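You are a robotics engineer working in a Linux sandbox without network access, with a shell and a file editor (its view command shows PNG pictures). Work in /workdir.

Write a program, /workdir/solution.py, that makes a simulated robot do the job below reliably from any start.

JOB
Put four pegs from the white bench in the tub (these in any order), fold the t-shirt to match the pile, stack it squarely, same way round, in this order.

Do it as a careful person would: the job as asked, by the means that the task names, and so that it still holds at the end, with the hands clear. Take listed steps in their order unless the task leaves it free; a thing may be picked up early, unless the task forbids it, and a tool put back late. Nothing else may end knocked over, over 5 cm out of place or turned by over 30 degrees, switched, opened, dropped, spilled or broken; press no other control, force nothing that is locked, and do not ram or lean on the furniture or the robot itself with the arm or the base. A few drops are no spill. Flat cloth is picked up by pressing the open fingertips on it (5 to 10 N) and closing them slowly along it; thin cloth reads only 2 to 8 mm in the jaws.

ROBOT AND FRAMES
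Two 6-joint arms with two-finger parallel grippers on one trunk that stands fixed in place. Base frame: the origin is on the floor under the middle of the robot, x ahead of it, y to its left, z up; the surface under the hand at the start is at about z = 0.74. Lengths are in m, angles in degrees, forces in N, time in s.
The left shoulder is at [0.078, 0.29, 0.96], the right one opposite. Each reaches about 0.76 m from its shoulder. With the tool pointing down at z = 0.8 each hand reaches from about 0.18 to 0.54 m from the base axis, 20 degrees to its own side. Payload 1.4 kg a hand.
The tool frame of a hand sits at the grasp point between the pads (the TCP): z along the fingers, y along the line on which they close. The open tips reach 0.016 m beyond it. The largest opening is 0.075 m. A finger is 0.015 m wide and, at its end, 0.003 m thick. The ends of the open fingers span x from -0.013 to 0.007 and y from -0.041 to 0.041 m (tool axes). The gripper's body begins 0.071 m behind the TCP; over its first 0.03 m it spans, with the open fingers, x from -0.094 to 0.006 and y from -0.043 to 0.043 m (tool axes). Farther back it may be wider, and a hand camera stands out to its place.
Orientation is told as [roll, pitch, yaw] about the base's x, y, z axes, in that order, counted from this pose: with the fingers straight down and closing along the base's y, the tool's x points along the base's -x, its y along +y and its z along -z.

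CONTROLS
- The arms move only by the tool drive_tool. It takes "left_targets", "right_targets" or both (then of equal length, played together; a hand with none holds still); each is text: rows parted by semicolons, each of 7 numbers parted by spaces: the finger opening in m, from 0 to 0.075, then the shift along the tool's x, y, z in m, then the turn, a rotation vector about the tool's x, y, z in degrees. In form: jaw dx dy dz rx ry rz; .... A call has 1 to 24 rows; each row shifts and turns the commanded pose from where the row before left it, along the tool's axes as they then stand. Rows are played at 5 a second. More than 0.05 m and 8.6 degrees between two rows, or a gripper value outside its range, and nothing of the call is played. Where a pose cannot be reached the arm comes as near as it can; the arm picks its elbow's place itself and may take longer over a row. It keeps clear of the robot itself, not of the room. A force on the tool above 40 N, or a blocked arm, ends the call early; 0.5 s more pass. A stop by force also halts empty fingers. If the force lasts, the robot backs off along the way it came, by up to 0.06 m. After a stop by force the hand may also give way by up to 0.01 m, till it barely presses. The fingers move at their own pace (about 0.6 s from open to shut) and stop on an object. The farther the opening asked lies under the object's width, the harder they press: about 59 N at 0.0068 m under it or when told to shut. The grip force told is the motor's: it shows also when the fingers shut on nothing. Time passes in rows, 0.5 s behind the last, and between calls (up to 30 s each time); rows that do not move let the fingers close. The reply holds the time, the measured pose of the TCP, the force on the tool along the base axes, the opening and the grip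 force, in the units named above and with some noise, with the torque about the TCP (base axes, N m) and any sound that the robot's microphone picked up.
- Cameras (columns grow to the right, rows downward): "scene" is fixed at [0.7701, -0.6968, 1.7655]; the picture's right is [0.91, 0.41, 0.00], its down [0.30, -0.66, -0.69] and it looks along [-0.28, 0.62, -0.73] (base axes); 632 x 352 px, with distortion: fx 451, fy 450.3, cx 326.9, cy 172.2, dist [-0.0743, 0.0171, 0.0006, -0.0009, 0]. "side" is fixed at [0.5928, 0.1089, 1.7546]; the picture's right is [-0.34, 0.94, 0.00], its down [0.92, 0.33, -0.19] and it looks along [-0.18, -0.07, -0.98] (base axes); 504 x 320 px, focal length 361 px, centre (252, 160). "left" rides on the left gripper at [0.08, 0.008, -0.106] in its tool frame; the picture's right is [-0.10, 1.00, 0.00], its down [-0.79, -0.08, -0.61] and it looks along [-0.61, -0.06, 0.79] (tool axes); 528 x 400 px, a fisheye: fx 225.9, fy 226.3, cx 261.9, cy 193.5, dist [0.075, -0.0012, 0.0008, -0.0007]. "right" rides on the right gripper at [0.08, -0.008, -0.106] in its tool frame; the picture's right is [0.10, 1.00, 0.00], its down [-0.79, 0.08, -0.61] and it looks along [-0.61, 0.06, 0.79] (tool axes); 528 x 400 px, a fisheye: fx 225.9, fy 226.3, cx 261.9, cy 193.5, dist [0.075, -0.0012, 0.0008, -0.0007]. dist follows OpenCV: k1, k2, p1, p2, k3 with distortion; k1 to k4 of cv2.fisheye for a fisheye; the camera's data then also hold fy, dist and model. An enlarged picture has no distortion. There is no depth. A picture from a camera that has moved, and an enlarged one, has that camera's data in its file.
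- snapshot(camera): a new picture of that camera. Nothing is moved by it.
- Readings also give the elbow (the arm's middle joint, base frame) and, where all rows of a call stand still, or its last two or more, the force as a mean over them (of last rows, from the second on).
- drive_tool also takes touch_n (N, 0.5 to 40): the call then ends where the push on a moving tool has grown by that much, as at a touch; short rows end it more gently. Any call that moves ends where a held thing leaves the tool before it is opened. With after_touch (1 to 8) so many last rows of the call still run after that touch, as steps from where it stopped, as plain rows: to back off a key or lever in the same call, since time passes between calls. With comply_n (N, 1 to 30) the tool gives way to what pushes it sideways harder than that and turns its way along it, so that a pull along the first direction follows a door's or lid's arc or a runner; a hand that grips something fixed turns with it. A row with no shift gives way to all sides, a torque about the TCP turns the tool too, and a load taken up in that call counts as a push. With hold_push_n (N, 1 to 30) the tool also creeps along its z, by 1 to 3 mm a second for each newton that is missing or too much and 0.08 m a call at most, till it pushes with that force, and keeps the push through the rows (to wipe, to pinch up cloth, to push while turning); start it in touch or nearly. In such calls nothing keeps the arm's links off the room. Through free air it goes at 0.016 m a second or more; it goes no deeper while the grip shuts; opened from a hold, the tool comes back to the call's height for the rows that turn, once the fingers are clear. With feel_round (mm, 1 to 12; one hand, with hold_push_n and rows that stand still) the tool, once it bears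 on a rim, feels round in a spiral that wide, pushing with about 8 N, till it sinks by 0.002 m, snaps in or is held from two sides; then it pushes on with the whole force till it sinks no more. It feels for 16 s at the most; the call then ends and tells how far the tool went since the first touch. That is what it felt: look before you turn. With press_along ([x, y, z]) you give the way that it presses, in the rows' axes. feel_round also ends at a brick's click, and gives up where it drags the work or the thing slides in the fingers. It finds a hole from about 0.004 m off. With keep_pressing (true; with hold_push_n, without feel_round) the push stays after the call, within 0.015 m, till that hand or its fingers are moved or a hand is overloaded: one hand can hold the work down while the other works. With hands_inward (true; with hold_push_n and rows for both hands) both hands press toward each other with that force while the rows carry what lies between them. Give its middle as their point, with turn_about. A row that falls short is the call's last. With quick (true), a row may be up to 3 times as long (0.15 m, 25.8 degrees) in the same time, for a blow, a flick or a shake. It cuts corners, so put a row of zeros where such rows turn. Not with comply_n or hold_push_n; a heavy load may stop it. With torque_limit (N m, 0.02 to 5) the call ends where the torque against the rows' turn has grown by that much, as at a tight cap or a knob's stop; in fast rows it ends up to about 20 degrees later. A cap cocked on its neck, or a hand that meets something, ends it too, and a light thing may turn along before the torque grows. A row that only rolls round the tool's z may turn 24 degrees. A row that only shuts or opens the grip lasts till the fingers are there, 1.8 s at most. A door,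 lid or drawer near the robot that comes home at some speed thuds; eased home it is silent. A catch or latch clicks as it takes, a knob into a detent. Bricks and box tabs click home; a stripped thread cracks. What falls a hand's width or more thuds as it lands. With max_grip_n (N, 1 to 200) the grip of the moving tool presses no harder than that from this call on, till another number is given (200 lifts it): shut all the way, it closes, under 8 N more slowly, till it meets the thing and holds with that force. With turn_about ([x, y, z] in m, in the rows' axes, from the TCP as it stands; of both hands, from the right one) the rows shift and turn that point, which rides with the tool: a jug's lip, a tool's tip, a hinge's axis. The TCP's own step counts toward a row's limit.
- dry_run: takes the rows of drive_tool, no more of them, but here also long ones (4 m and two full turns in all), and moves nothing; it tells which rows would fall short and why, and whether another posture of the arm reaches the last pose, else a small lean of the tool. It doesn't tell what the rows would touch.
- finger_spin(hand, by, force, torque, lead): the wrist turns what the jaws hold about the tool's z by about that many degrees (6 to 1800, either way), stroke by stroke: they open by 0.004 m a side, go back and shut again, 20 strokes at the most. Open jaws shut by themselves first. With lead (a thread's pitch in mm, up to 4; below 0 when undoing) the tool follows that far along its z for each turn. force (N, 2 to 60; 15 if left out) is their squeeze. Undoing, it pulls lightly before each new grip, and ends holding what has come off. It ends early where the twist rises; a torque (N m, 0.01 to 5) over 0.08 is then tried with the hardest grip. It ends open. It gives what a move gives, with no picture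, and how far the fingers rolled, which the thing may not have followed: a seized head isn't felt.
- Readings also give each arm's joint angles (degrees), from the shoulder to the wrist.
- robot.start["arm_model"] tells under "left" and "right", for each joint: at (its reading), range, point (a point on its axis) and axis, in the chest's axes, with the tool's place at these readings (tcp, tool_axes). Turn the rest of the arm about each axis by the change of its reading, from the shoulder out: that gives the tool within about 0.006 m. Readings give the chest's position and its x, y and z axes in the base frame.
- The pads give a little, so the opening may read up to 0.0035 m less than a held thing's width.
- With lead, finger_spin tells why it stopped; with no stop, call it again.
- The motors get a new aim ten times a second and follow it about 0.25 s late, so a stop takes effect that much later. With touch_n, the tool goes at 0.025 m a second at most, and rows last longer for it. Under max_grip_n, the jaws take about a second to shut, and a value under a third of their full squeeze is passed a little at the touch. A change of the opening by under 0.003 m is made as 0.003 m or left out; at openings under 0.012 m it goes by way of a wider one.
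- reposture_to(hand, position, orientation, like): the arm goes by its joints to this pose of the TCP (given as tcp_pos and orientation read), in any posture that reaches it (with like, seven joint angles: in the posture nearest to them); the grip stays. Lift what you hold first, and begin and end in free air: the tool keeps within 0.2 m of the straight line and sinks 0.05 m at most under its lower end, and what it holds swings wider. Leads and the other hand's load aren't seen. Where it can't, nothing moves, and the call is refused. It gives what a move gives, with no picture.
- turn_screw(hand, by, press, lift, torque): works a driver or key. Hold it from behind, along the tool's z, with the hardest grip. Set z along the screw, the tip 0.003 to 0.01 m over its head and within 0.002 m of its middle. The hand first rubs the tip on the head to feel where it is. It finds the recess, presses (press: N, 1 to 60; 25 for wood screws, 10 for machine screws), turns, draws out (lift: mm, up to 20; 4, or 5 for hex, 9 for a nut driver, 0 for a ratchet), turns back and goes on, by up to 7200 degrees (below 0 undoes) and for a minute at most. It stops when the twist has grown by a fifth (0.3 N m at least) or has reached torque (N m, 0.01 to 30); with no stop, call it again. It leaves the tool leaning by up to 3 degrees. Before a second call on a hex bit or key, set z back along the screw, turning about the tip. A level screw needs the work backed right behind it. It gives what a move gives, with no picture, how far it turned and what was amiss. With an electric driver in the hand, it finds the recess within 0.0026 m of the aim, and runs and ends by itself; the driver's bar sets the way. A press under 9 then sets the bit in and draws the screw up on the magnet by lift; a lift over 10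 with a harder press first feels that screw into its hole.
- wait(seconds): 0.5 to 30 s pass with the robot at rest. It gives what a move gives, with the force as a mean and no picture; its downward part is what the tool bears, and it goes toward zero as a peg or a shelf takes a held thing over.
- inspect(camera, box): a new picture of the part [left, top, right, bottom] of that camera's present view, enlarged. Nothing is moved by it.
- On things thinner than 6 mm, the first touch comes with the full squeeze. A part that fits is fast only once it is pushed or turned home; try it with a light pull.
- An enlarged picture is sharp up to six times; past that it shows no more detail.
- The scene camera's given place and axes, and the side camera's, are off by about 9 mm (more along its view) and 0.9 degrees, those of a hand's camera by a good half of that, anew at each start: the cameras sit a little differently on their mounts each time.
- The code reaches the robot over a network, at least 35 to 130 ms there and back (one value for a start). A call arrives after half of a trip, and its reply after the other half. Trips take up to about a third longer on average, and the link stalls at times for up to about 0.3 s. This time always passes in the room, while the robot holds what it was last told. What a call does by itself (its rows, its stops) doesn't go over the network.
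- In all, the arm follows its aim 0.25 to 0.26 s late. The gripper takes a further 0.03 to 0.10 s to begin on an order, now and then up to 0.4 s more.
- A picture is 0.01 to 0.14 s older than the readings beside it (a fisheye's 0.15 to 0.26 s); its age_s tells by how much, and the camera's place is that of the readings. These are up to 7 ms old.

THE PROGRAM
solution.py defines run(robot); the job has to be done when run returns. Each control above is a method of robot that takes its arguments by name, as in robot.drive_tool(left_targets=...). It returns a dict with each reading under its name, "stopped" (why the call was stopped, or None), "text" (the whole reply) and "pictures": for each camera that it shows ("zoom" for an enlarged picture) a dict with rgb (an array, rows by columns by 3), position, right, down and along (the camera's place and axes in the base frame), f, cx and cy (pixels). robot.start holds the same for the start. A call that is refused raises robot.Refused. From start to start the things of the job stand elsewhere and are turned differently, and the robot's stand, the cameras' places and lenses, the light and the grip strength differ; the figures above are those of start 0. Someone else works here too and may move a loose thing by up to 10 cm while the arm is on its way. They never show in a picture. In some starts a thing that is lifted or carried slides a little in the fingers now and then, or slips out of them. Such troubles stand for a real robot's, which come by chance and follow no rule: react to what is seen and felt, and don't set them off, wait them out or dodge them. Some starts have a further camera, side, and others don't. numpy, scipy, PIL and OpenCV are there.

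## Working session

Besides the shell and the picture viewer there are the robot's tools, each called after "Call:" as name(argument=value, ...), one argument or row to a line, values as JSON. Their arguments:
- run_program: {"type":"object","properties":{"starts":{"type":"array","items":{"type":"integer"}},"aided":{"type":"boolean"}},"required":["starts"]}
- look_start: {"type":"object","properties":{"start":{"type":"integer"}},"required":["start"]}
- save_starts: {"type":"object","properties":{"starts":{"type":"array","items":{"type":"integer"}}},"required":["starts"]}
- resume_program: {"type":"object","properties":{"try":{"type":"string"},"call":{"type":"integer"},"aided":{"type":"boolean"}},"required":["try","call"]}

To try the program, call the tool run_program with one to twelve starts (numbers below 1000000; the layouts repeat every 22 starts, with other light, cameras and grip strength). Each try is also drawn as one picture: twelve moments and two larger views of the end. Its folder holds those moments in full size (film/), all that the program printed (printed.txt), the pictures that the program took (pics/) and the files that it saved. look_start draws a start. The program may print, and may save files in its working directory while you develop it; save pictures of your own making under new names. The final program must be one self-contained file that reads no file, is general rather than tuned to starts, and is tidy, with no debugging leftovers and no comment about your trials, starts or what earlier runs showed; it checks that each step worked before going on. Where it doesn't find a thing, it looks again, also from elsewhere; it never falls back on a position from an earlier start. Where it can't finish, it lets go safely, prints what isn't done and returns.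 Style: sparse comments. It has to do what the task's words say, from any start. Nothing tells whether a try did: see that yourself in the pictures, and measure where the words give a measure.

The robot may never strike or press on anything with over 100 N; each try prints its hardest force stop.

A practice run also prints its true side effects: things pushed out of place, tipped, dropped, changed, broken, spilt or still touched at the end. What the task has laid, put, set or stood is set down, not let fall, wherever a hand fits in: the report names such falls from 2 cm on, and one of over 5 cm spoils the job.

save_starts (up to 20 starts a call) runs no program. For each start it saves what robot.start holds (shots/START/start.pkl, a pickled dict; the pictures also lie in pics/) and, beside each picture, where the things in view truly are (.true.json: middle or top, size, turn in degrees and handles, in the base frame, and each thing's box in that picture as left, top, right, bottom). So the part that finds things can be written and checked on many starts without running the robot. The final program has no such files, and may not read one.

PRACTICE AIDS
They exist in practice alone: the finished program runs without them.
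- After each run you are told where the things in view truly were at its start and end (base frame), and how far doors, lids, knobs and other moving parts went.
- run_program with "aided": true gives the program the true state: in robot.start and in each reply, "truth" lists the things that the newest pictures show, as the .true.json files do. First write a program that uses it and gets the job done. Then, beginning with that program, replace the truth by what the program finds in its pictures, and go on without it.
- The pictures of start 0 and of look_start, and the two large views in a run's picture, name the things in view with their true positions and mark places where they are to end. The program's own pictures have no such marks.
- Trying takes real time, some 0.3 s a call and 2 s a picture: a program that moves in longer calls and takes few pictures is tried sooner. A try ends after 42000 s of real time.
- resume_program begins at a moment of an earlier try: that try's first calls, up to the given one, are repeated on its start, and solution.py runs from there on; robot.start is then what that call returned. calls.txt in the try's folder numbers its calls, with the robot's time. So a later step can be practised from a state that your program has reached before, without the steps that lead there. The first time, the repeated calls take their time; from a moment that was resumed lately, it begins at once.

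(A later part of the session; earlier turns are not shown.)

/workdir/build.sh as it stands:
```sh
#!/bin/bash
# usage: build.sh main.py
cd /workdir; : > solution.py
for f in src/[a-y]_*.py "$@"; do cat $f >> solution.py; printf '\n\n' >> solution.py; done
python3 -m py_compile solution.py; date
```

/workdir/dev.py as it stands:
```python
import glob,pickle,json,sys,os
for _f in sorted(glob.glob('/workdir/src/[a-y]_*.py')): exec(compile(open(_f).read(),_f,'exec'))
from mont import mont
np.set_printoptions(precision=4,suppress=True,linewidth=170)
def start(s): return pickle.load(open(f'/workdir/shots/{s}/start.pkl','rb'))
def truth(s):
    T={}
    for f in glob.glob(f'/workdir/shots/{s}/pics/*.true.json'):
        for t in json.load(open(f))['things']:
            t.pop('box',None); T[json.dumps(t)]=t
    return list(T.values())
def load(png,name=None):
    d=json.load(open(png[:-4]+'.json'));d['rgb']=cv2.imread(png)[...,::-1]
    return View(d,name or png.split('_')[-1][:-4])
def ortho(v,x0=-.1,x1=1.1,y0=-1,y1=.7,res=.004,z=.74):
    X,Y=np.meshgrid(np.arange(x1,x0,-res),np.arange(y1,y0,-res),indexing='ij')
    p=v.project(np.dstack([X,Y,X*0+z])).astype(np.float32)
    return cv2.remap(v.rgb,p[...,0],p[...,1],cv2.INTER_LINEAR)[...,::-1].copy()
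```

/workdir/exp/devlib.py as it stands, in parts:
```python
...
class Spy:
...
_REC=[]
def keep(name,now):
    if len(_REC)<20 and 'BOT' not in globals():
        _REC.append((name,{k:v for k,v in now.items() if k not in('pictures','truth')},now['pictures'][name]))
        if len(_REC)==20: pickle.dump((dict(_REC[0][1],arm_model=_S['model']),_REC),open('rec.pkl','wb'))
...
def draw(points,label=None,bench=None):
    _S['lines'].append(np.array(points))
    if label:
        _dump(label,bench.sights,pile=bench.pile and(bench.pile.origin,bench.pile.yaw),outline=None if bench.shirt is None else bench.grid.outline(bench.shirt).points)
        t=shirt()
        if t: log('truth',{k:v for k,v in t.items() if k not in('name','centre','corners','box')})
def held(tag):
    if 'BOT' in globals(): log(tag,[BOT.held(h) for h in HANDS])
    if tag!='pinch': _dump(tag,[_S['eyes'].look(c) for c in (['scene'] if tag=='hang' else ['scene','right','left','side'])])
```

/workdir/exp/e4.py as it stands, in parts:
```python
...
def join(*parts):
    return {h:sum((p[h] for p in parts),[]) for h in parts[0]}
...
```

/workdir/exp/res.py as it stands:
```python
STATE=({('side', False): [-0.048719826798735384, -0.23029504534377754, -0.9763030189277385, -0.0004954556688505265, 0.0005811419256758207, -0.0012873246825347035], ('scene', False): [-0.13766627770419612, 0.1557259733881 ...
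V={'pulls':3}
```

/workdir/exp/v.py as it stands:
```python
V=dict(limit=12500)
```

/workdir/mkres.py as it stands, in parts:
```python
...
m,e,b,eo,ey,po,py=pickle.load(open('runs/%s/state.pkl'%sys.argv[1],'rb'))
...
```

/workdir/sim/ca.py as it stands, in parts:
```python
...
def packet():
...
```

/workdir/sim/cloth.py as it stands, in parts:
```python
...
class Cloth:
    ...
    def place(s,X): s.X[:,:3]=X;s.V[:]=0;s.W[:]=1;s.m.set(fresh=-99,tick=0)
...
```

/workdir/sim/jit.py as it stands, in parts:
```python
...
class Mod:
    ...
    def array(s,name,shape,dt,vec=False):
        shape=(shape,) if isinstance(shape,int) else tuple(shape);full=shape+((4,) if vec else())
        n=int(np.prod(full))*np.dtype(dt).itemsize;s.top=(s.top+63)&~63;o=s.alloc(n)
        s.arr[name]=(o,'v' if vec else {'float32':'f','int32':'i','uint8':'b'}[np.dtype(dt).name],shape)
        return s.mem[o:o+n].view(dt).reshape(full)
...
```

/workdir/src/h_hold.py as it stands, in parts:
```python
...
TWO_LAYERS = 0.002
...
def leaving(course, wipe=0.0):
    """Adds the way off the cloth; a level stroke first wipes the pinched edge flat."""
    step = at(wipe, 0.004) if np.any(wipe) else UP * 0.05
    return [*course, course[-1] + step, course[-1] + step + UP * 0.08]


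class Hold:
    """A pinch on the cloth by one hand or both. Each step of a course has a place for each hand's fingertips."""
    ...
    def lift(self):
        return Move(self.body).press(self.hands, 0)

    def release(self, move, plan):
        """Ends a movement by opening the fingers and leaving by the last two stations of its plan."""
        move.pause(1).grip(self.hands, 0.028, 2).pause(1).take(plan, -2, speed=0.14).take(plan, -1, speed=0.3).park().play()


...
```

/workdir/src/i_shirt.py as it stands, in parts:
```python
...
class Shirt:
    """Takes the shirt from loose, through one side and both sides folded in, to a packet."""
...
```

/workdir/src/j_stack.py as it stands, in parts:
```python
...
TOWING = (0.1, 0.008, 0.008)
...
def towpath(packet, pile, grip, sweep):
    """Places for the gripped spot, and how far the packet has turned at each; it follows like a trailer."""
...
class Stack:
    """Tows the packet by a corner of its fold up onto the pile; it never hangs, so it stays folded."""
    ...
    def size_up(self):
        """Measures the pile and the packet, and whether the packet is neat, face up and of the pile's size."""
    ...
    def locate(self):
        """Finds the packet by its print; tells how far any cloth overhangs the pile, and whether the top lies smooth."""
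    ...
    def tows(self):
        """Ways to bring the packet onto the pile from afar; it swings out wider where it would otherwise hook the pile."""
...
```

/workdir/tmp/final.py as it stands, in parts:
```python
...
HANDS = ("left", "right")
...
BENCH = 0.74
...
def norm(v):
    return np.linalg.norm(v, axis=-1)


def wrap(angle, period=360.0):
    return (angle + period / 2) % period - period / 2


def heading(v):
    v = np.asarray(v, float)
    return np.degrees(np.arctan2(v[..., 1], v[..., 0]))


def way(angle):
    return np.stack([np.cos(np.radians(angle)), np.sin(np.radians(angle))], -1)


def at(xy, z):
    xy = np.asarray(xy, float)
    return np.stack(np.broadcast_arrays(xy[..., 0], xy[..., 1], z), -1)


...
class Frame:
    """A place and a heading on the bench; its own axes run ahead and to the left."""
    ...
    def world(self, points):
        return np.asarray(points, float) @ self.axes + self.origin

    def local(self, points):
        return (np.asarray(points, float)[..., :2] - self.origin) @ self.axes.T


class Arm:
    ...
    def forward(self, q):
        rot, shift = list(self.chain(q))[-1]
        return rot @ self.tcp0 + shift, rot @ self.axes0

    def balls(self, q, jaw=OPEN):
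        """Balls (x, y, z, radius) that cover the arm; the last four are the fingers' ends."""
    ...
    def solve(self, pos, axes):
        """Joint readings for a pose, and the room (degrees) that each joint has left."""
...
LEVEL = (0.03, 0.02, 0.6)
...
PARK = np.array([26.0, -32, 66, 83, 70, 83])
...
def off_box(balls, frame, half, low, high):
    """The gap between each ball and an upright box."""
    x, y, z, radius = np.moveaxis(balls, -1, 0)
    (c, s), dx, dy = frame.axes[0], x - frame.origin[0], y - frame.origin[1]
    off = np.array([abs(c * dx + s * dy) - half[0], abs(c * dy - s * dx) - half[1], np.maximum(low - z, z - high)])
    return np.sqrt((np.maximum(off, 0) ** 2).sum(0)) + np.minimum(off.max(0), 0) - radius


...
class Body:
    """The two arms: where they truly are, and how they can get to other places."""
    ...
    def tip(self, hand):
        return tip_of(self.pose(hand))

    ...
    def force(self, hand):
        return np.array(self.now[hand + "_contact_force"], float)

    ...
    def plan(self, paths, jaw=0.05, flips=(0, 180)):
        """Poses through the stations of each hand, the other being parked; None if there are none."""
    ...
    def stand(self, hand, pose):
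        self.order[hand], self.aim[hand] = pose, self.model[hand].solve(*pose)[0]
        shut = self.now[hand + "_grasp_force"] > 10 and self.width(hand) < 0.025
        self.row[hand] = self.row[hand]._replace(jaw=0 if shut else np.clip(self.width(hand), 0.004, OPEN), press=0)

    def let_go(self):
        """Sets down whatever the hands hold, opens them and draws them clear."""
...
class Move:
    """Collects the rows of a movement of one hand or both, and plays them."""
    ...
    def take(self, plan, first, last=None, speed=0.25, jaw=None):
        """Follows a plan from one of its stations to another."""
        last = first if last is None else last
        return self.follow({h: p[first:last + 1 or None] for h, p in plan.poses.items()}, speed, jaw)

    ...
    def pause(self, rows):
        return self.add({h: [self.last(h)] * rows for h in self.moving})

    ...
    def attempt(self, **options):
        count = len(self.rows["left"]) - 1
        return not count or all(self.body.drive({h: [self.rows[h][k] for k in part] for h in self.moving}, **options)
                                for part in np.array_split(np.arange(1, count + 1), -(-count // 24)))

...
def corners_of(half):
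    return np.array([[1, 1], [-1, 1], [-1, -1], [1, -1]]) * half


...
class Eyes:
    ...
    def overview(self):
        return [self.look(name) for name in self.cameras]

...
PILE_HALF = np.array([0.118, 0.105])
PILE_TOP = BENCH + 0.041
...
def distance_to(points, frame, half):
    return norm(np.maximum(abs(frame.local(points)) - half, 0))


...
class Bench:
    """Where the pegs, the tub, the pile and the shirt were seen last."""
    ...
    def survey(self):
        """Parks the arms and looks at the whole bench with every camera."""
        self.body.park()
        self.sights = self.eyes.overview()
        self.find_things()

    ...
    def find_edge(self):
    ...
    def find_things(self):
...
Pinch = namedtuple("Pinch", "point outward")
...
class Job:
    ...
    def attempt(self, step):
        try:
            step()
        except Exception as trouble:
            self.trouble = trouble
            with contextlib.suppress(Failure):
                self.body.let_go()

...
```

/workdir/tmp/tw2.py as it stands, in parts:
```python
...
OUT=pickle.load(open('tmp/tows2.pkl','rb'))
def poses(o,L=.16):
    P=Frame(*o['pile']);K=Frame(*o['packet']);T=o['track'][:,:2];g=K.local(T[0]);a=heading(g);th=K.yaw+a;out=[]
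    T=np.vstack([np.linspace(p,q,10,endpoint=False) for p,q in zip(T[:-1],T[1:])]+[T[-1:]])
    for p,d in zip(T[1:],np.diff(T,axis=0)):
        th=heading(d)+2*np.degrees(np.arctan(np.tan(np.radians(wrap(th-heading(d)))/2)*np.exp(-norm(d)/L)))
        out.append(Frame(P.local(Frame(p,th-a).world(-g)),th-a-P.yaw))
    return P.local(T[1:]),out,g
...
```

```bash
cd /workdir; export OPENBLAS_NUM_THREADS=1; cat > tmp/tw4.py <<'E'
exec(open('/workdir/tmp/tw2.py').read().split("if __name__")[0])
log=lambda *a:None;_S={};V={}
BAD={'298/1':'BAD cw','300/1':'BAD cw','235/1':'BAD ccw','232/1':'mild','301/1':'mild','234/1':'mild','118/1':'13deg','300/2':'moved more'}
class R: start=dict(pickle.load(open('runs/029_start299/rec.pkl','rb'))[0],pictures={})
b=Body(R)
for o in OUT:
    T,F,g=poses(o);P=Frame(*o['pile']);K=Frame(*o['packet']);tr=o['track']
    b.room.boxes={'pile':(P,PILE_HALF,BENCH,PILE_TOP)}
    turns=np.r_[0,[wrap(F[k*10-1].yaw+P.yaw-K.yaw) for k in range(1,len(tr))]];turns*=wrap(P.yaw-K.yaw)/turns[-1]
    pinch=Pinch(tr[0,:2],K.yaw+heading(np.sign(g)))
    course=leaving(tr[:,None],.015*way(pinch.outward+turns[-1]))
    h=Hold(b,[pinch],course,['right'],np.r_[turns,turns[-1],turns[-1]],LEVEL,TOWING,BENCH,.035)
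    if not h.plan: print(o['name'],'none');continue
    out=[]
    for p,A in h.plan.poses['right'][:-2]:
        q=b.arm['right'].solve(p,A)[0];B=b.arm['right'].balls(q,.004);gap=off_box(B,P,PILE_HALF,BENCH,PILE_TOP)[:-4];k=gap.argmin()
        out.append('%2d/%3d:%d'%(np.degrees(np.arccos(-A[2,2])),gap[k]*1000,k))
    print('%6s %-8s'%(o['name'],BAD.get(o['name'],'')),round(h.plan.cost,2),' '.join(out[5:]), 'z',tr[5:11,2])
E
python3 - < tmp/tw4.py
```

```text
 221/1          0.27  5/115:18  6/ 90:18  7/ 90:18  8/ 87:17  9/ 86:17 11/ 86:17 12/ 86:17 11/ 86:17  9/ 86:17  8/ 74:17 z [0.758 0.784 0.809 0.809 0.809 0.809]
 224/1          0.58 12/112:14 15/ 96:18 18/ 93:18 22/ 81:17 26/ 79:17 29/ 78:17 29/ 78:17 25/ 81:17 19/ 84:17 15/ 72:17 z [0.758 0.781 0.809 0.809 0.809 0.809]
 224/2          0.62 12/128:14 15/ 96:18 18/ 95:18 21/ 85:17 24/ 82:17 27/ 81:17 28/ 80:17 26/ 81:17 21/ 84:17 17/ 73:17 z [0.758 0.773 0.809 0.809 0.809 0.809]
 225/1          0.28  4/168:18  4/119:18  4/ 91:18  5/ 89:18  6/ 86:17  8/ 86:17 10/ 86:17 13/ 85:17 14/ 85:17 14/ 72:17 z [0.758 0.758 0.788 0.809 0.809 0.809]
 227/1          0.26  4/164:14  4/125:14  5/ 92:18  6/ 90:18  7/ 87:17  9/ 86:17 10/ 86:17  8/ 87:17  6/ 87:17  5/ 74:17 z [0.758 0.758 0.783 0.809 0.809 0.809]
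 232/1 mild     0.86 16/ 73:14 18/ 93:18 20/ 84:17 23/ 82:17 24/ 81:17 23/ 82:17 17/ 85:17 12/ 86:17  8/ 87:17  6/ 74:17 z [0.771 0.804 0.809 0.809 0.809 0.809]
 233/1          0.39  8/109:14  9/ 95:14 12/ 96:18 14/ 86:17 17/ 85:17 18/ 85:17 17/ 85:17 13/ 86:17  9/ 87:17  7/ 74:17 z [0.758 0.772 0.809 0.809 0.809 0.809]
 234/1 mild     0.77 10/169:14 13/120:14 17/ 86:14 23/ 94:18 29/ 78:17 34/ 74:17 36/ 69:14 33/ 75:14 26/ 80:17 21/ 70:17 z [0.758 0.758 0.77  0.809 0.809 0.809]
 235/1 BAD ccw  1.19 21/ 62:14 26/ 80:14 32/ 81:14 37/ 66:14 42/ 53:14 45/ 46:14 41/ 55:14 32/ 76:14 24/ 82:17 19/ 71:17 z [0.76  0.796 0.809 0.809 0.809 0.809]
 237/1          0.25  4/153:18  5/102:18  7/ 94:18  9/ 89:18 11/ 85:17 14/ 84:17 16/ 84:17 16/ 84:17 13/ 85:17 11/ 73:17 z [0.758 0.761 0.803 0.809 0.809 0.809]
 239/1          0.37  8/125:18 10/ 94:18 12/ 93:18 15/ 85:17 17/ 84:17 20/ 83:17 20/ 83:17 18/ 84:17 13/ 86:17 11/ 73:17 z [0.758 0.781 0.809 0.809 0.809 0.809]
 241/1          0.43  7/101:18  6/ 89:18  6/ 89:18  7/ 87:17  7/ 87:17  7/ 87:17  7/ 87:17  7/ 87:17  5/ 87:17  4/ 74:17 z [0.758 0.792 0.809 0.809 0.809 0.809]
 298/1 BAD cw   1.22 29/ 48:14 31/ 32:14 32/ 63:14 32/ 73:14 30/ 77:14 26/ 82:17 19/ 85:17 13/ 87:17  9/ 87:17  7/ 74:17 z [0.758 0.763 0.798 0.809 0.809 0.809]
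 298/2          0.95 26/ 42:14 28/ 33:14 29/ 52:14 29/ 81:14 26/ 82:17 19/ 85:17 14/ 86:17 10/ 87:17  7/ 87:17  5/ 74:17 z [0.758 0.758 0.78  0.809 0.809 0.809]
 298/3          1.23 31/ 41:14 32/ 26:14 32/ 32:14 31/ 73:14 27/ 82:17 20/ 85:17 14/ 87:17  9/ 87:17  6/ 88:17  4/ 74:18 z [0.758 0.758 0.767 0.807 0.809 0.809]
 298/4          0.98 28/ 42:14 29/ 31:14 29/ 53:14 28/ 83:14 24/ 83:17 18/ 85:17 13/ 87:17  9/ 87:17  6/ 87:17  4/ 74:17 z [0.758 0.758 0.781 0.809 0.809 0.809]
 300/1 BAD cw   0.9 21/178:14 24/129:14 27/ 80:14 31/ 66:14 34/ 71:14 35/ 68:14 34/ 70:14 30/ 79:14 24/ 83:17 20/ 72:17 z [0.758 0.758 0.758 0.79  0.809 0.809]
 300/2 moved more 0.89 24/168:14 27/123:14 30/ 76:14 32/ 42:14 34/ 68:14 33/ 70:14 30/ 78:14 24/ 84:17 18/ 86:17 13/ 74:17 z [0.758 0.758 0.758 0.768 0.809 0.809]
 300/3          1.13 27/111:14 31/ 70:14 35/ 30:14 38/ 25:14 40/ 54:14 38/ 58:14 32/ 74:14 23/ 83:17 17/ 86:17 13/ 74:17 z [0.758 0.758 0.758 0.773 0.809 0.809]
 300/4          0.54 14/193:14 16/148:14 18/101:14 21/ 85:14 24/ 87:18 26/ 82:17 25/ 82:17 22/ 84:17 17/ 86:17 13/ 74:17 z [0.758 0.758 0.758 0.784 0.809 0.809]
 301/1 mild     1.26 27/ 59:14 32/ 38:14 39/ 57:14 43/ 49:14 46/ 42:14 44/ 46:14 37/ 61:14 29/ 80:17 22/ 83:17 17/ 72:17 z [0.758 0.768 0.804 0.809 0.809 0.809]
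 304/1          0.28  4/114:18  3/ 88:18  2/ 90:18  2/ 87:18  2/ 87:17  2/ 87:17  2/ 87:17  2/ 87:17  2/ 87:17  2/ 74:17 z [0.758 0.783 0.809 0.809 0.809 0.809]
 307/1          0.38  7/ 95:18  7/ 90:18  6/ 88:18  5/ 87:17  5/ 87:17  5/ 87:17  4/ 87:17  4/ 87:17  3/ 87:17  3/ 74:17 z [0.765 0.798 0.809 0.809 0.809 0.809]
 307/2          0.43  8/ 97:18  7/ 89:18  6/ 88:18  6/ 87:17  5/ 87:17  5/ 87:17  4/ 87:17  4/ 87:17  3/ 87:17  3/ 74:17 z [0.762 0.797 0.809 0.809 0.809 0.809]
 308/1          0.57 16/152:14 18/109:14 19/ 82:14 22/ 93:18 23/ 83:17 23/ 83:17 22/ 84:17 18/ 85:17 14/ 87:17 11/ 74:17 z [0.758 0.758 0.768 0.809 0.809 0.809]
 308/2          0.55 15/149:14 17/108:14 19/ 80:14 22/ 93:18 24/ 82:17 25/ 82:17 23/ 83:17 19/ 85:17 14/ 86:17 11/ 74:17 z [0.758 0.758 0.771 0.809 0.809 0.809]
 312/1          0.59 16/123:14 18/ 93:14 21/ 94:18 24/ 86:17 26/ 81:17 27/ 81:17 26/ 82:17 23/ 83:17 19/ 85:17 16/ 73:17 z [0.758 0.765 0.804 0.809 0.809 0.809]
 313/1          0.25  3/166:18  3/116:18  3/ 90:18  4/ 89:18  4/ 87:17  5/ 87:17  7/ 86:17  9/ 86:17 11/ 86:17 12/ 73:17 z [0.758 0.758 0.786 0.809 0.809 0.809]
 315/1          0.24  5/168:14  5/130:14  5/ 94:18  6/ 92:18  7/ 87:17  8/ 87:17  7/ 87:17  6/ 87:17  5/ 87:17  4/ 74:17 z [0.758 0.758 0.774 0.809 0.809 0.809]
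 316/1          0.33 12/169:14 14/126:14 15/ 87:14 17/ 92:18 18/ 87:17 17/ 85:17 14/ 86:17 11/ 87:17  8/ 87:17  6/ 74:17 z [0.758 0.758 0.758 0.796 0.809 0.809]
 318/1          0.3  4/114:18  4/ 90:18  5/ 92:18  6/ 88:17  7/ 87:17  9/ 86:17 11/ 86:17 13/ 86:17 16/ 85:17 17/ 71:17 z [0.758 0.782 0.809 0.809 0.809 0.809]
```

```bash
cd /workdir; cat mkres.py; echo ----; cat exp/main.py; echo ----; cat exp/e10.py | head -60; echo ---; cat rv.py; grep -n "Stack.work\|packet\|tow\|pinched\|lies\|\] pile\|truth" runs/029_start298/log.txt | cut -c1-260 | sed -n 1,60p
```

```text
# mkres.py <run dir> "<V dict>" [main]
import sys,pickle,os,numpy as np
m,e,b,eo,ey,po,py=pickle.load(open('runs/%s/state.pkl'%sys.argv[1],'rb'))
open('exp/res.py','w').write('STATE=%r\nV=%s\n'%(({(k[0],bool(k[1])):v.tolist() for k,v in e.items()},np.array(b).tolist(),eo.tolist(),ey,po.tolist(),py),sys.argv[2]))
os.system('./build.sh exp/devlib.py %s exp/res.py'%(sys.argv[3:] or['exp/e10.py'])[0])
----
def in_time(job):
    return job.tries[job.shirt.work]<V.get('steps',99) and time.time()-_T0<V.get('limit',9e9)+{'loose':0,'one side':400,'strip':800,'packet':2200}[job.shirt.stage] or 0
def prepare(job):
    B=job.bench;_S['eyes']=B.eyes
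    if 'BOT' in globals():
        V.clear();V.update(getattr(BOT,'V',{}))
        if not BOT.pegs: B.survey();B.find_edge();B.eyes.errors={0:0};job.pegs.stored=4
    log('variant',V)
def finish(job,undone):
    if job.bench.pile: draw(job.bench.pile.world(corners_of(PILE_HALF)),'end',job.bench)
    log('END',undone,job.tries[job.shirt.work],BOT.score() if 'BOT' in globals() else '')
def checkpoint(job):
    B=job.bench
    if B.pile and 'BOT' not in globals(): pickle.dump((_S['model'],B.eyes.errors,[job.body.arm[h].bias for h in HANDS],B.edge.origin,B.edge.yaw,B.pile.origin,B.pile.yaw),open('state.pkl','wb'))
----
def run(robot):
    robot=Spy(robot); b=Body(robot); B=Bench(b); S=Shirt(B); K=Stack(B); _S['eyes']=B.eyes; log('variant',V)
    if 'BOT' in globals():
        X=np.load('/workdir/tmp/pk_1_.npy').astype(float);X[:,0]+=.4-(X[:,0].max()+X[:,0].min())/2;BOT.c.place(X);B.pile=Frame(BOT.pile.origin,BOT.pile.yaw);B.survey();B.find_edge()
    else:
        errors,bias,eo,ey,po,py=STATE;B.eyes.cameras=['side','scene','left','right'];B.eyes.errors={k:np.array(v) for k,v in errors.items()};B.edge=Frame(eo,ey);B.pile=Frame(po,py)
        for h,x in zip(HANDS,bias): b.arm[h].bias=np.array(x);b.stand(h,b.model[h].forward(PARK))
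        B.sights=B.eyes.overview();B.find_things()
    try:
        K.size_up(squared(Shape(B.grid,B.shirt),90).frame)
        for k in range(V.get('pulls',2)):
            try: K.pull()
            except Miss as e: log('FAIL',e); b.let_go()
            B.survey();K.locate()
    except Exception: log('FAIL',traceback.format_exc()); b.let_go()
    b.park();log('END',BOT.score() if 'BOT' in globals() else '')
---
# rv.py <run dir>: held pictures + end views
exec(open('/workdir/show.py').read().split("if __name__")[0])
A=steps(sys.argv[1]);rows=[]
def crop(v,c,r=.19,n=300):
    p=v.project(np.array(c));k=int(r*v.focal[0]/norm(v.pos-c));im=np.pad(v.rgb,((400,400),(400,400),(0,0)));p=np.clip(p,-100,700).astype(int)+400;k=min(k,200)
    return cv2.resize(im[p[1]-k:p[1]+k,p[0]-k:p[0]+k,::-1],(n,n),interpolation=cv2.INTER_CUBIC)
for s in A:
    if 'pile' in s: continue
    S={v.name:v for v in s['sights']};r=S['right'];c=r.pos+r.axes[:,2]*.14;c[2]=max(c[2]-.08,.77)
    rows.append(np.vstack([crop(S['scene'],c),crop(S['side'],c),crop(S['left'],c),cv2.resize(r.rgb[:,64:464,::-1],(300,300))]))
s=A[-1];c=s['pile'][0];box=(c[0]-.18,c[0]+.18,c[1]-.18,c[1]+.18);s['lines']=[]
V=s['sights'];rows.append(np.vstack([top(dict(s,sights=[v]),box,.0012,.79,v.name)[:300,:300] for v in (V[0],V[1],V[-1])]+[crop(V[1],at(c,.78))]))
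cv2.imwrite('/workdir/v/a.png',np.hstack(rows))
55:[110 154s 394] pinched [[0.4593, -0.1893, 0.7466], [0.6595, -0.1752, 0.7483]] [0.0035, 0.003] [6.1, 5.9]
63:[122 179s 1051] pinched [[0.3748, 0.2039, 0.7416], [0.4672, -0.1212, 0.7436]] [0.004, 0.005] [7.4, 7.8]
70:[133 198s 1588] pinched [[0.5579, 0.1927, 0.7421], [0.4062, -0.2099, 0.7425]] [0.0027, 0.003] [7.0, 7.4]
78:[145 217s 1979] pinched [[0.6329, 0.1412, 0.7418], [0.3598, -0.2359, 0.743]] [0.0027, 0.0043] [5.6, 10.1]
84:[155 234s 2355] pinched [[0.6492, 0.1534, 0.7419], [0.6442, -0.1547, 0.7448]] [0.0035, 0.0035] [6.3, 7.7]
90:[165 252s 2701] pinched [[0.3523, -0.0822, 0.743], [0.6799, -0.0548, 0.7468]] [0.004, 0.0025] [7.7, 6.3]
98:[177 271s 3097] pinched [[0.597, 0.2415, 0.7404], [0.5544, -0.162, 0.7425]] [0.004, 0.0027] [6.8, 6.7]
105:[187 288s 3484] pinched [[0.5761, 0.2452, 0.7406], [0.6833, -0.0851, 0.7462]] [0.0035, 0.0037] [5.9, 4.1]
110:[195 307s 3900] pinched [[0.3557, -0.1897, 0.747], [0.5015, -0.187, 0.7436]] [0.0032, 0.0035] [6.4, 6.0]
112:[201 324s 4583] STEP Stack.work packet
113:[203 328s 4588] pile [ 0.508 -0.423] -25.396 [ 0.519 -0.433] -26.396 [0.116 0.102]
114:[205 333s 4595] packet [0.429 0.145] 95.0 [0.12  0.111] 0.0048 0.9642 [[array([-0.033, -0.003]), -1.6776]]
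116:[205 333s 4595] tows [0.7, 0.8, 0.9, 0.6]
117:[205 333s 4595] tow 1.2248 [-0.093 -0.078] [[-0.2235, 0.4409], [-0.1043, -0.0865]] -121.3939 -120.9124
118:[206 338s 4699] pinched [[0.5293, 0.0637, 0.7509]] [0.0032] [8.1]
120:[213 348s 4954] STEP Stack.work packet
121:[215 353s 4959] lies 1 [-0.007 -0.007] -15.9808 -12.1831 off 0.0433 [-0.181 -0.17 ] [0.124 0.13 ] pile moved [ 0.002 -0.015] -1.2196 rough 0.0348
123:[215 353s 4959] tow 0.0027 [-0.079 -0.063] [[-0.0994, -0.0454], [-0.1047, -0.0858]] 10.7056 10.7346
124:[216 358s 5046] pinched [[0.3962, -0.4387, 0.7863]] [0.004] [7.8]
126:[222 364s 5157] STEP Stack.work packet
127:[224 369s 5162] lies 1 [-0.007 -0.019] -8.3347 -6.9268 off 0.0374 [-0.178 -0.173] [0.119 0.112] pile moved [-0.002 -0.014] -1.2432 rough 0.0336
129:[224 369s 5162] tow 0.0078 [-0.077  0.076] [[-0.0725, 0.067], [-0.0939, 0.0644]] 5.2886 5.2704
130:[225 373s 5233] pinched [[0.4795, -0.3433, 0.7881]] [0.0045] [6.8]
132:[231 378s 5334] STEP Stack.work packet
133:[233 383s 5339] lies 1 [-0.003 -0.013] -0.1894 -0.6506 off 0.013 [-0.172 -0.171] [0.126 0.11 ] pile moved [-0.009 -0.015] -0.7413 rough 0.0414
136:[234 388s 5423] pinched [[0.475, -0.3577, 0.7878]] [0.007] [8.4]
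141:[241 412s 5751] pinched [[0.4019, 0.114, 0.7452], [0.4159, -0.1521, 0.7413]] [0.004, 0.0035] [7.8, 6.5]
148:[252 436s 6011] pinched [[0.5487, 0.199, 0.7451], [0.4227, -0.1253, 0.7422]] [0.0037, 0.0037] [7.9, 6.9]
154:[262 458s 6276] pinched [[0.4414, 0.2314, 0.7419], [0.3493, -0.1939, 0.7417]] [0.0037, 0.004] [7.0, 6.2]
161:[273 476s 6478] pinched [[0.6276, 0.2192, 0.7411], [0.6591, -0.0871, 0.7459]] [0.0027, 0.0037] [6.7, 6.0]
167:[283 493s 6658] pinched [[0.3423, -0.0966, 0.7469], [0.6785, -0.062, 0.7466]] [0.0032, 0.0035] [7.9, 5.8]
176:[296 515s 6864] pinched [[0.6184, 0.187, 0.741], [0.5437, -0.2073, 0.742]] [0.0032, 0.0032] [6.0, 6.1]
183:[306 537s 7092] pinched [[0.5786, 0.2311, 0.7405], [0.6803, -0.1054, 0.746]] [0.0035, 0.003] [6.5, 6.3]
188:[313 554s 7272] pinched [[0.358, -0.2072, 0.7469], [0.4986, -0.2065, 0.7449]] [0.0035, 0.0032] [6.6, 8.8]
190:[319 566s 7456] STEP Stack.work packet
191:[321 571s 7461] pile [ 0.454 -0.446] -54.4202 [ 0.472 -0.453] -56.4202 [0.116 0.124]
192:[323 575s 7465] packet [0.427 0.127] 93.0 [0.114 0.104] 0.0048 0.9694 [[array([-0.033, -0.005]), -4.7326]]
194:[323 575s 7465] tows [1.0, 0.9, 0.8, 0.7]
195:[323 575s 7465] tow 0.9537 [-0.09  -0.074] [[-0.3709, 0.3287], [-0.1004, -0.0832]] -147.4175 -147.0489
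196:[324 580s 7519] pinched [[0.5187, 0.0478, 0.7512]] [0.0045] [8.4]
198:[331 590s 7715] STEP Stack.work packet
199:[333 595s 7720] lies 1 [ 0.003 -0.001] -4.5269 -5.111 off 0.0118 [-0.121 -0.118] [0.146 0.147] pile moved [0.004 0.004] -0.3618 rough 0.0382
201:[333 595s 7720] tow 0.012 [-0.086  0.072] [[-0.0766, 0.0781], [-0.0885, 0.0748]] 2.5638 2.578
202:[334 600s 7777] pinched [[0.4825, -0.3321, 0.7871]] [0.0032] [6.9]
204:[340 614s 8035] STEP Stack.work packet
205:[342 619s 8040] lies 1 [0.003 0.005] -1.2448 -2.8447 off 0.0071 [-0.122 -0.119] [0.145 0.147] pile moved [0.005 0.004] -0.2435 rough 0.0377
207:[342 619s 8040] tow 0.0009 [-0.085 -0.069] [[-0.0836, -0.0629], [-0.0849, -0.0731]] 1.5567 1.5768
208:[343 623s 8097] pinched [[0.342, -0.4085, 0.7773]] [0.0035] [5.1]
210:[349 630s 8180] STEP Stack.work packet
211:[351 634s 8184] lies 1 [-0.005 -0.002] -5.172 -4.6701 off 0.0147 [-0.125 -0.12 ] [0.142 0.145] pile moved [0.008 0.006] 0.3058 rough 0.0366
214:[352 640s 8251] pinched [[0.4731, -0.3832, 0.7873]] [0.0063] [7.0]
219:[359 654s 8432] pinched [[0.4215, 0.1084, 0.747], [0.4376, -0.1137, 0.746]] [0.0073, 0.002] [12.0, 8.1]
227:[371 672s 8690] pinched [[0.5019, 0.2183, 0.7423], [0.3844, -0.072, 0.7433]] [0.0035, 0.0032] [5.2, 6.3]
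238:[386 698s 8998] pinched [[0.5945, -0.0677, 0.7436], [0.3399, -0.2312, 0.7428]] [0.0032, 0.0037] [6.2, 5.7]
249:[397 716s 9220] pinched [[0.6538, 0.0588, 0.744], [0.5602, -0.1983, 0.7455]] [0.0045, 0.0047] [6.3, 7.0]
258:[408 738s 9508] pinched [[0.3889, 0.24, 0.7448], [0.4566, -0.158, 0.7428]] [0.0063, 0.0027] [10.7, 7.3]
267:[421 758s 9733] pinched [[0.3505, 0.2592, 0.7423], [0.6556, -0.0799, 0.7458]] [0.0045, 0.0027] [9.2, 5.5]
274:[432 776s 9867] pinched [[0.6724, 0.1593, 0.7421], [0.6658, -0.1334, 0.7454]] [0.0032, 0.0035] [5.6, 6.1]
281:[443 794s 9977] pinched [[0.3515, -0.0744, 0.7445], [0.6766, -0.0384, 0.7469]] [0.0037, 0.0032] [8.5, 6.2]
289:[455 814s 10101] pinched [[0.5778, 0.2079, 0.7403], [0.5351, -0.1978, 0.7419]] [0.0035, 0.003] [6.8, 6.5]
```

```bash
cd /workdir; cat src/d_see.py | sed -n 1,330p | grep -v "^$" | sed -n 95,300p
```

```text
        pos, axes = body.reading(name) if name in HANDS else (np.zeros(3), np.eye(3))
        self.mount = axes.T @ (self.pos - pos), axes.T @ self.axes
        self.seat = name, name in HANDS and abs(self.joints[name] - PARK).max() < 4
        self.masks = {}
        patch = self.project(at(Grid((0.3, -0.65), (0.8, 0.4), 0.02).xy, BENCH))
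        patch = self.rgb[tuple(patch[self.inside(patch)].astype(int).T[::-1])]
        patch = patch if len(patch) > 20 else self.rgb[::8, ::8].reshape(-1, 3)
        white = np.median(patch[patch.min(1) >= np.percentile(patch.min(1), 80)], 0)
        self.colour = np.moveaxis(self.rgb / np.float32(np.maximum(white, 1)), -1, 0)
        self.masks["clear"] = self.unhidden(body)
    def unhidden(self, body):
        """Where neither an arm, the trunk nor a shelf over the bench is in the way."""
        clear = np.ones(self.rgb.shape[:2], np.float32)
        ring = way(np.arange(0, 360, 30))
        edge = outline_of(corners_of(TRUNK_HALF - 0.02)).points
        shapes = [np.vstack([at(edge, z) for z in TRUNK_HEIGHTS])]
        for hand in HANDS:
            balls = body.arm[hand].balls(self.joints[hand], self.jaws[hand])
            if hand == self.name:
                pos, axes = body.reading(hand)
                finger = np.array([[-0.004, 0.022], [0.005, 0.022], [0.034, -0.05], [0.022, -0.1], [-0.004, -0.15]])
                finger = finger + [self.jaws[hand] / 2, 0]
                for part in (finger, finger * [-1, 1], np.vstack([finger[2:], finger[:1:-1] * [-1, 1]])):
                    shapes.append(pos + 0.006 * axes[:, 0] + outline_of(part).points @ axes[:, 1:].T)
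                balls = balls[:9]
            for ball in balls:
                ray = unit(ball[:3] - self.pos)
                across = unit(np.cross(ray, [0.6, 0.8, 0.01]))
                shapes.append(ball[:3] + (ball[3] + 0.015) * ring @ [across, np.cross(ray, across)])
        brown = morph((self.mask("floor") + self.mask("yellow") > 0) & (self.name not in HANDS), cv2.MORPH_CLOSE, 2)
        for ring in cv2.findContours(brown.astype(np.uint8), cv2.RETR_EXTERNAL, cv2.CHAIN_APPROX_SIMPLE)[0]:
            spots = np.float32(self.ground(ring[:, 0]))
            if spots[:, 0].min() > 0.4 and cv2.contourArea(spots) > 0.05 and not self.inside(ring, 1).all():
                cv2.fillPoly(clear, [ring], 0)
                cv2.fillPoly(self.mask("yellow"), [ring], 0)
        for pixels in map(self.project, shapes):
            pixels = pixels[pixels[:, 0] > -9e3]
            if len(pixels) > 2:
                cv2.fillConvexPoly(clear, cv2.convexHull(np.int32(pixels)), 0)
        return clear
    def mask(self, colour):
        if colour not in self.masks:
            if colour == "garment":
                mask = filled(morph(self.mask("cloth"), cv2.MORPH_CLOSE, 1))
            elif colour == "tub":
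                mask = filled(morph(self.mask("yellow"), cv2.MORPH_CLOSE, 2), convex=True)
            elif colour == "print":
                mask = self.mask("ochre") * filled(morph(self.mask("cloth"), cv2.MORPH_CLOSE, 2), convex=True)
            elif colour == "peg":
                mask = self.mask("red") > self.mask("tub")
            else:
                mask = COLOURS[colour](*self.colour)
            self.masks[colour] = mask.astype(np.float32)
        return self.masks[colour]
    def map(self, colours, grid, z):
        """These masks as they fall on the grid at height z."""
        pixels = self.project(at(grid.xy, z)).astype(np.float32)
        return [cv2.remap(self.mask(colour), pixels, None, cv2.INTER_LINEAR) for colour in colours]
    def marks(self, kinds=tuple(MARK_HEIGHT)):
        """The pegs, the tub and the yellow of a shirt's print, where they are wholly in view."""
        found = []
        for kind in kinds:
            mask = morph(self.mask(kind), cv2.MORPH_CLOSE, 2).astype(np.uint8)
            for ring in cv2.findContours(mask, cv2.RETR_EXTERNAL, cv2.CHAIN_APPROX_NONE)[0]:
                ring = ring[:, 0]
                if len(ring) < 14 or not self.inside(ring, 2).all() or not self.mask("clear")[tuple(ring.T[::-1])].all():
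                    continue
                hull = self.ground(cv2.convexHull(ring)[:, 0], MARK_HEIGHT[kind])
                box, (length, width) = box_of(hull)
                fits = {"peg": 0.05 < length < 0.115 and 0.007 < width < 0.048,
                        "tub": 0.11 < length < 0.22 and 0.085 < width < 0.19,
                        "print": 0.09 < length < 0.18 and 0.018 < width < 0.06}[kind]
                if fits and 0.1 < box.origin[0] < 0.9 and abs(box.origin[1]) < 0.8 \
                        and self.local_rays(ring)[:, 2].min() > 0.52:
                    mass = cv2.moments(np.float32(hull * 1000))
                    centre = np.array([mass["m10"], mass["m01"]]) / mass["m00"] / 1000
                    yaw = heading([mass["mu20"] - mass["mu02"], 2 * mass["mu11"]]) / 2
                    found.append(Mark(kind, Frame(centre, yaw), unit(at(centre, MARK_HEIGHT[kind]) - self.pos) @ self.axes))
        return found
def footprint(sights, colour, grid, heights, unseen=0.0):
    """How surely each cell has the colour at all these heights; steep views count the most."""
    total, weights = unseen * 1e-6, 1e-6
    for sight in sights:
        shown, clear = np.min([sight.map((colour, "clear"), grid, z) for z in heights], 0)
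        slant = ((grid.xy - sight.pos[:2]) ** 2).sum(-1) / (sight.pos[2] - BENCH) ** 2
        weight = (clear > 0.99) / (0.15 + slant)
        total, weights = total + shown * weight, weights + weight
    return total / weights
class Eyes:
    """Takes pictures, and works out from shared marks where the cameras and the hands truly are."""
    def __init__(self, body):
        self.body = body
        self.cameras = [name for name in ("side", "scene") + HANDS if name in body.now["pictures"]]
        self.errors, self.mounts = {}, {}
    def camera_pose(self, name, joints, mount, error):
        pos, axes = self.body.arm[name].forward(joints) if name in HANDS else (np.zeros(3), np.eye(3))
        return pos + axes @ (mount[0] + error[3:]), axes @ mount[1] @ turn(error[:3])
    def correct(self, sight):
        error = self.errors.get(sight.seat, np.zeros(6))
        sight.pos, sight.axes = self.camera_pose(sight.name, sight.joints.get(sight.name), sight.mount, error)
        return sight
    def look(self, name):
        self.body.call("snapshot", camera=name)
        keep(name, self.body.now)  #DEV
        sight = Sight(self.body.now["pictures"][name], name, self.body)
        self.mounts[name] = sight.mount
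        return self.correct(sight)
    def overview(self):
        return [self.look(name) for name in self.cameras]
    def postures(self, hand, low, high, count):
        """Free postures of one arm with its hand inside a box, and where its camera is in each."""
        arm, dice = self.body.arm[hand], np.random.default_rng(0)
        pos = dice.uniform(low, high, (count, 3))
        out = arm.bearing(pos)
        axes = facing(out + dice.uniform(-100, 100, count), dice.uniform(0, 55, count), out + dice.normal(0, 25, count))
        joints, room = arm.solve(pos, axes)
        joints = joints[room.min(1) > 8]
        joints = joints[np.minimum(*self.body.gaps({hand: joints}, dict.fromkeys(HANDS, OPEN))[hand]).min(1) > 0.045]
        return joints, *self.camera_pose(hand, joints, self.mounts[hand], np.zeros(6))
    def viewpoints(self, hand, marks, count):
        """Unlike working postures of one arm from which its camera sees many of the marks."""
        middle, half = np.array([0.45, 0.075 * SIGN[hand], 0.99]), np.array([0.2, 0.275, 0.11])
        joints, pos, axes = self.postures(hand, middle - half, middle + half, 1500)
        lines = (marks - pos[:, None]) @ axes
        x, y, z = np.moveaxis(unit(lines), -1, 0)
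        worth = (((z > 0.66) & (y > -0.62) & (y < 0.5 * abs(x) - 0.28)) / np.sqrt(norm(lines))).sum(1) + 0.01
        chosen, novelty = [], np.full(len(joints), 90.0)
        for _ in range(count):
            chosen.append(joints[np.argmax(worth * novelty ** 2)])
            novelty = np.minimum(novelty, norm(joints - chosen[-1]))
        return sorted(chosen, key=lambda q: -q[5])
    def lookout(self, hand, point):
        """The posture from which a hand's camera sees all round a point, most steeply and closely."""
        joints, pos, axes = self.postures(hand, point + [-0.2, -0.2, 0.22], point + [0.2, 0.2, 0.42], 12000)
        if not len(joints):
            raise Failure("the hand cannot get there to look")
        ring = at(point[:2] + 0.165 * way(np.arange(0, 360, 20)), point[2])
        x, y, _ = np.moveaxis(unit((ring - pos[:, None]) @ axes), -1, 0)
        hidden = np.max([-0.68 - y, y - 0.8 * abs(x) + 0.13, abs(x) - 0.8, 0 * x], (0, 2))
        return joints[np.argmin(3 * hidden + norm(pos[:, :2] - point[:2]) + 0.3 * pos[:, 2])]
    def pair_marks(self, sights, reach):
        """Tells which marks in these pictures are the same thing."""
        things, sightings = [], []
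        for sight in sights:
            marks = sight.marks()
            shifts = [xy - m.frame.origin for m in marks for kind, xy in things if kind == m.kind]
            shifts = np.array([shift for shift in shifts if norm(shift) < reach] or [np.zeros(2)])
            agreement = np.maximum(0.035 - norm(shifts[:, None] - shifts), 0).sum(1)
            shift = shifts[np.argmax(agreement - 0.1 * norm(shifts))]
            for mark in marks:
                gaps = [norm(xy - mark.frame.origin - shift) + (kind != mark.kind) for kind, xy in things]
                number = int(np.argmin(gaps + [0.045]))
                if number == len(things):
                    things.append((mark.kind, mark.frame.origin + shift))
                sightings.append((sight, number, mark.ray))
        return things, sightings
    def calibrate(self, sights):
        """Fits the joints' offsets, the cameras' seats and the marks' places to all sightings at once."""
        for reach in (0.1, 0.02):
            things, sightings = self.pair_marks(sights, reach)
            if len(sightings) < len(things) + 6:
                raise Failure("too few things are in view to calibrate on")
            groups = {}
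            for sight, number, ray in sightings:
                groups.setdefault(sight.seat, []).append((sight, sight.joints.get(sight.name, 0), number, ray))
            groups = {seat: [np.array(column) for column in zip(*rows)] for seat, rows in groups.items()}
            places = np.array([at(xy, MARK_HEIGHT[kind]) for kind, xy in things])
            spread = np.concatenate([[1.0, 1.4, 1.6, 2.1, 1.4, 2.1] * 2]
                                    + [np.repeat([0.4, 0.003] if name in HANDS else [0.55, 0.007], 3) for name, _ in groups]
                                    + [[0.05, 0.05, 0.001 if kind == "peg" else 0.004] for kind, _ in things])
            def misfit(x):
                bias, errors, shifts = np.split(x * spread, [12, 12 + 6 * len(groups)])
                self.errors = dict(zip(groups, errors.reshape(-1, 6)))
                for hand, offsets in zip(HANDS, bias.reshape(2, 6)):
                    self.body.arm[hand].bias = offsets
                parts = [x]
                for seat, (seen_in, joints, numbers, rays) in groups.items():
                    pos, axes = self.camera_pose(seat[0], joints, seen_in[0].mount, self.errors[seat])
                    lines = (places + shifts.reshape(-1, 3))[numbers] - pos
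                    blur = np.array([0.001 if things[k][0] == "peg" else 0.003 for k in numbers])
                    miss = (unit(lines) - apply(axes, rays)) / np.hypot(0.002, blur / norm(lines))[:, None]
                    parts.append((miss / (1 + (miss ** 2).sum(1, keepdims=True) / 9) ** 0.35).ravel())
                return np.concatenate(parts)
            misfit(optimize.least_squares(misfit, np.zeros(len(spread)), max_nfev=60).x)
            for sight in sights:
                self.correct(sight)
```

```bash
cd /workdir; export OPENBLAS_NUM_THREADS=1; sed -n 194,214p runs/029_start298/calls.txt; cat > exp/e11.py <<'E'
def pull(self, ways):
    pile=self.bench.pile;b=self.body
    grip, inset, track, turns=ways[0]
    if 'sweep' in V or 'over' in V:
        track,turns=towpath(self.packet,Frame(pile.origin,pile.yaw+V.get('over',0)),grip,V.get('sweep',.7))
    pinch = Pinch(track[0], self.packet.yaw + heading(np.sign(grip)))
    heights = np.interp(distance_to(track[:-1], pile, PILE_HALF), V.get('ramp',[0.05, 0.12]), [PILE_TOP + V.get('h',0.028), BENCH + 0.018])
    left=np.cumsum(norm(np.diff(track,axis=0))[::-1])[::-1]
    heights=np.minimum(heights,PILE_TOP+.028+np.maximum(left-V.get('down',.05),0)*V.get('slope',.25))
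    course = leaving(at(track, np.r_[heights, PILE_TOP + 0.015])[:, None], 0.015 * way(pinch.outward + turns[-1]))
    hold = Hold(self.body, [pinch], course, ["right"], np.r_[turns, turns[-1], turns[-1]], LEVEL, V.get('guide',TOWING), BENCH, inset)
    log('tow',hold.plan.cost,heights)
    draw(self.packet.world(corners_of(PILE_HALF))); draw(np.array(course)[:, 0], "tow", self.bench)
    hold.pinch(TWO_LAYERS)
    self.misses, self.pulls, self.square, self.bench.pile_covered = 0, self.pulls + 1, False, True
    k0=0;m=hold.lift()
    for k in V.get('stops',[]):
        m.take(hold.plan,k0,k,speed=V.get('speed',.18)).pause(1).attempt();k0=k+1;m=Move(b)
        log('at',k,pile.local(b.tip('right')),b.tip('right')-course[k][0],b.force('right'));held('tow%d'%k)
    m.take(hold.plan,k0,-3,speed=V.get('speed',.18)).attempt()
    yaw = self.packet.yaw + turns[-1]
    self.packet = Frame(Frame(track[-1], yaw).world(-grip), yaw)
    hold.release(Move(self.body), hold.plan)
def run(robot):
    robot=Spy(robot); b=Body(robot); B=Bench(b); S=Shirt(B); K=Stack(S); _S['eyes']=B.eyes; log('variant',V)
    if 'BOT' in globals():
        X=np.load('/workdir/tmp/pk_1_.npy').astype(float);X[:,0]+=.4-(X[:,0].max()+X[:,0].min())/2;BOT.c.place(X);B.pile=Frame(BOT.pile.origin,BOT.pile.yaw);B.survey();B.find_edge()
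    else:
        errors,bias,eo,ey,po,py=STATE;B.eyes.cameras=[c for c in ['side','scene','left','right'] if any(k[0]==c for k in errors)];B.eyes.errors={k:np.array(v) for k,v in errors.items()};B.edge=Frame(eo,ey);B.pile=Frame(*V['pile'])
        for h,x in zip(HANDS,bias): b.arm[h].bias=np.array(x);b.stand(h,b.model[h].forward(PARK))
        B.sights=B.eyes.overview();B.find_things()
    try:
        K.size_up()
        if V.get('real'): K.pull(K.tows())
        else: pull(K,K.tows())
        B.survey();K.locate()
    except Exception: log('FAIL',traceback.format_exc()); b.let_go()
    log('END')
E
sed -i 's/def keep(name,now):/def keep(name,now):/' exp/devlib.py
python3 mkres.py 029_start298 "dict(pile=((.508,-.423),-25.4),stops=[6,7,8,9,10,11])" exp/e11.py; cut -c1-300 exp/res.py; cat sim/go.py | head -40
```

```text
194 303.4 s drive_tool
195 307.2 s drive_tool
196 320.6 s drive_tool
197 324.2 s drive_tool
198 324.3 s snapshot
199 324.4 s snapshot
200 324.5 s snapshot
201 324.6 s snapshot
202 328.3 s drive_tool
203 328.3 s snapshot
204 333.2 s drive_tool
205 333.3 s snapshot
206 338.3 s drive_tool
207 341.5 s drive_tool
208 344.5 s drive_tool
209 348.3 s drive_tool
210 348.4 s snapshot
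211 348.4 s snapshot
212 348.6 s snapshot
213 348.7 s snapshot
214 352.6 s drive_tool
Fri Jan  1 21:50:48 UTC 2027
STATE=({('side', False): [0.127513560839749, 0.07196149407750044, -0.013240508891065178, 0.0007750420597063106, -0.0012644173537537547, 0.005047129857653247], ('scene', False): [-0.0895888859632423, 0.4653907524612339, -0.036023340577916105, 0.004124936572909445, -0.0007296156283860278, -0.000261077
V=dict(pile=((.508,-.423),-25.4),stops=[6,7,8,9,10,11])
# usage: go.py sid[:seed] ... [key=value]; runs solution.py on the stand-in, logs in tmp/w/<sid>_<seed>/
import shutil,time,traceback
from world import *
KW={a.split('=')[0]:eval(a.split('=',1)[1]) for a in sys.argv[1:] if '=' in a};SRC=open('/workdir/solution.py').read()
def one(a):
    sid,seed=(list(map(int,a.split(':')))+[0])[:2];d=f'/workdir/tmp/w/{sid}_{seed}';shutil.rmtree(d,ignore_errors=True);os.makedirs(d);os.chdir(d)
    kw=dict(KW);VV=kw.pop('V',[{}]);VV=dict(VV[seed%len(VV)]);kw.update(VV.pop('kw',{}));b=world(sid,seed,**kw);b.V=VV;b.depth=VV.get('depth');G={'BOT':b};exec(compile(SRC,'/workdir/solution.py','exec'),G);t0=Frame(b.tub.origin,b.tub.yaw);p0=b.pile.origin.copy();t=time.time()
    try: G['run'](b)
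    except Exception: return a+' '+traceback.format_exc()[-700:]
    F=[l.split('FAIL')[1].strip()[:40] for l in open('log.txt') if 'FAIL' in l]
    return f"{a} t={b.t:.0f}/{time.time()-t:.0f} pegs {sum((abs(b.tub.local(f.origin))<.05).all() for f in b.pegs)} tub {norm(b.tub.origin-t0.origin):.3f} {wrap(b.tub.yaw-t0.yaw):.0f} pile {norm(b.pile.origin-p0):.3f} {b.issues[:3]} {len(F)} {sorted(set(F))}"
if __name__=='__main__':
    from multiprocessing import Pool
    cv2.setNumThreads(0)
    for o in Pool(2).imap(one,[a for a in sys.argv[1:] if '=' not in a]): print(o,flush=True)
```

```bash
cd /workdir/sim; export OPENBLAS_NUM_THREADS=1; timeout 500 python3 go.py 12 pegs=False; tail -30 ../tmp/w/12_0/log.txt | cut -c1-250; ls -la ../solution.py
```

```text
12 t=36/50 pegs 0 tub 0.000 0 pile 0.000 [] 0 []
[0 0s 0] variant {'pile': ((0.508, -0.423), -25.4), 'stops': [6, 7, 8, 9, 10, 11]}
[5 2s 1] seen [['tub', array([0.482, 0.391]), -180], ['pile', array([ 0.554, -0.46 ]), -8]] 0.7335
[5 2s 1] edge [0.297 0.   ] 0.0 240
[7 7s 2] pile [ 0.554 -0.46 ] -8.1703 [ 0.552 -0.458] -9.1703 [0.126 0.111]
[9 10s 2] packet [0.402 0.134] 88.0 [0.118 0.108] 0.0037 0.9743 [[array([-0.055, -0.004]), -3.5667]]
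[9 10s 2] flaws [0.118 0.108] [0.261 0.055 0.23  0.321 0.13 ] 0.0573
[9 10s 2] tows [0.5, 0.4, 0.6, 0.3]
[9 10s 2] tow 0.8623 [0.758 0.758 0.758 0.758 0.758 0.758 0.772 0.808 0.809 0.809 0.809 0.809 0.809 0.809]
[10 15s 4] pinched [[0.4659, 0.0405, 0.7443]] [0.0168] [4.4666]
[10 15s 4] pinch [None, array([0.065, 0.182])]
[11 18s 9] at 6 [0.056 0.205] [-0. -0.  0.] [0.025 0.348 1.221]
[11 18s 9] tow6 [None, array([0.065, 0.182])]
[16 19s 13] at 7 [0.082 0.156] [-0. -0.  0.] [-0.383  1.34  -0.056]
[16 19s 13] tow7 [None, array([0.065, 0.182])]
[21 21s 18] at 8 [0.103 0.1  ] [-0. -0.  0.] [-1.13   0.034  1.346]
[21 21s 18] tow8 [None, array([0.065, 0.182])]
[26 23s 23] at 9 [0.112 0.042] [-0. -0.  0.] [-0.129 -0.444 -1.434]
[26 23s 23] tow9 [None, array([0.065, 0.182])]
[31 24s 29] at 10 [ 0.101 -0.013] [-0. -0.  0.] [-0.103 -0.471 -0.167]
[31 24s 29] tow10 [None, array([0.065, 0.182])]
[36 26s 35] at 11 [ 0.065 -0.059] [-0. -0.  0.] [-2.187 -2.232 -1.166]
[36 26s 35] tow11 [None, array([0.065, 0.182])]
[46 32s 50] seen [['tub', array([0.482, 0.391]), -180], ['pile', array([ 0.552, -0.458]), -9]] 0.7335
[48 36s 50] END
-rw-r--r-- 1 agent agent 121894 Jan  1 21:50 ../solution.py
```

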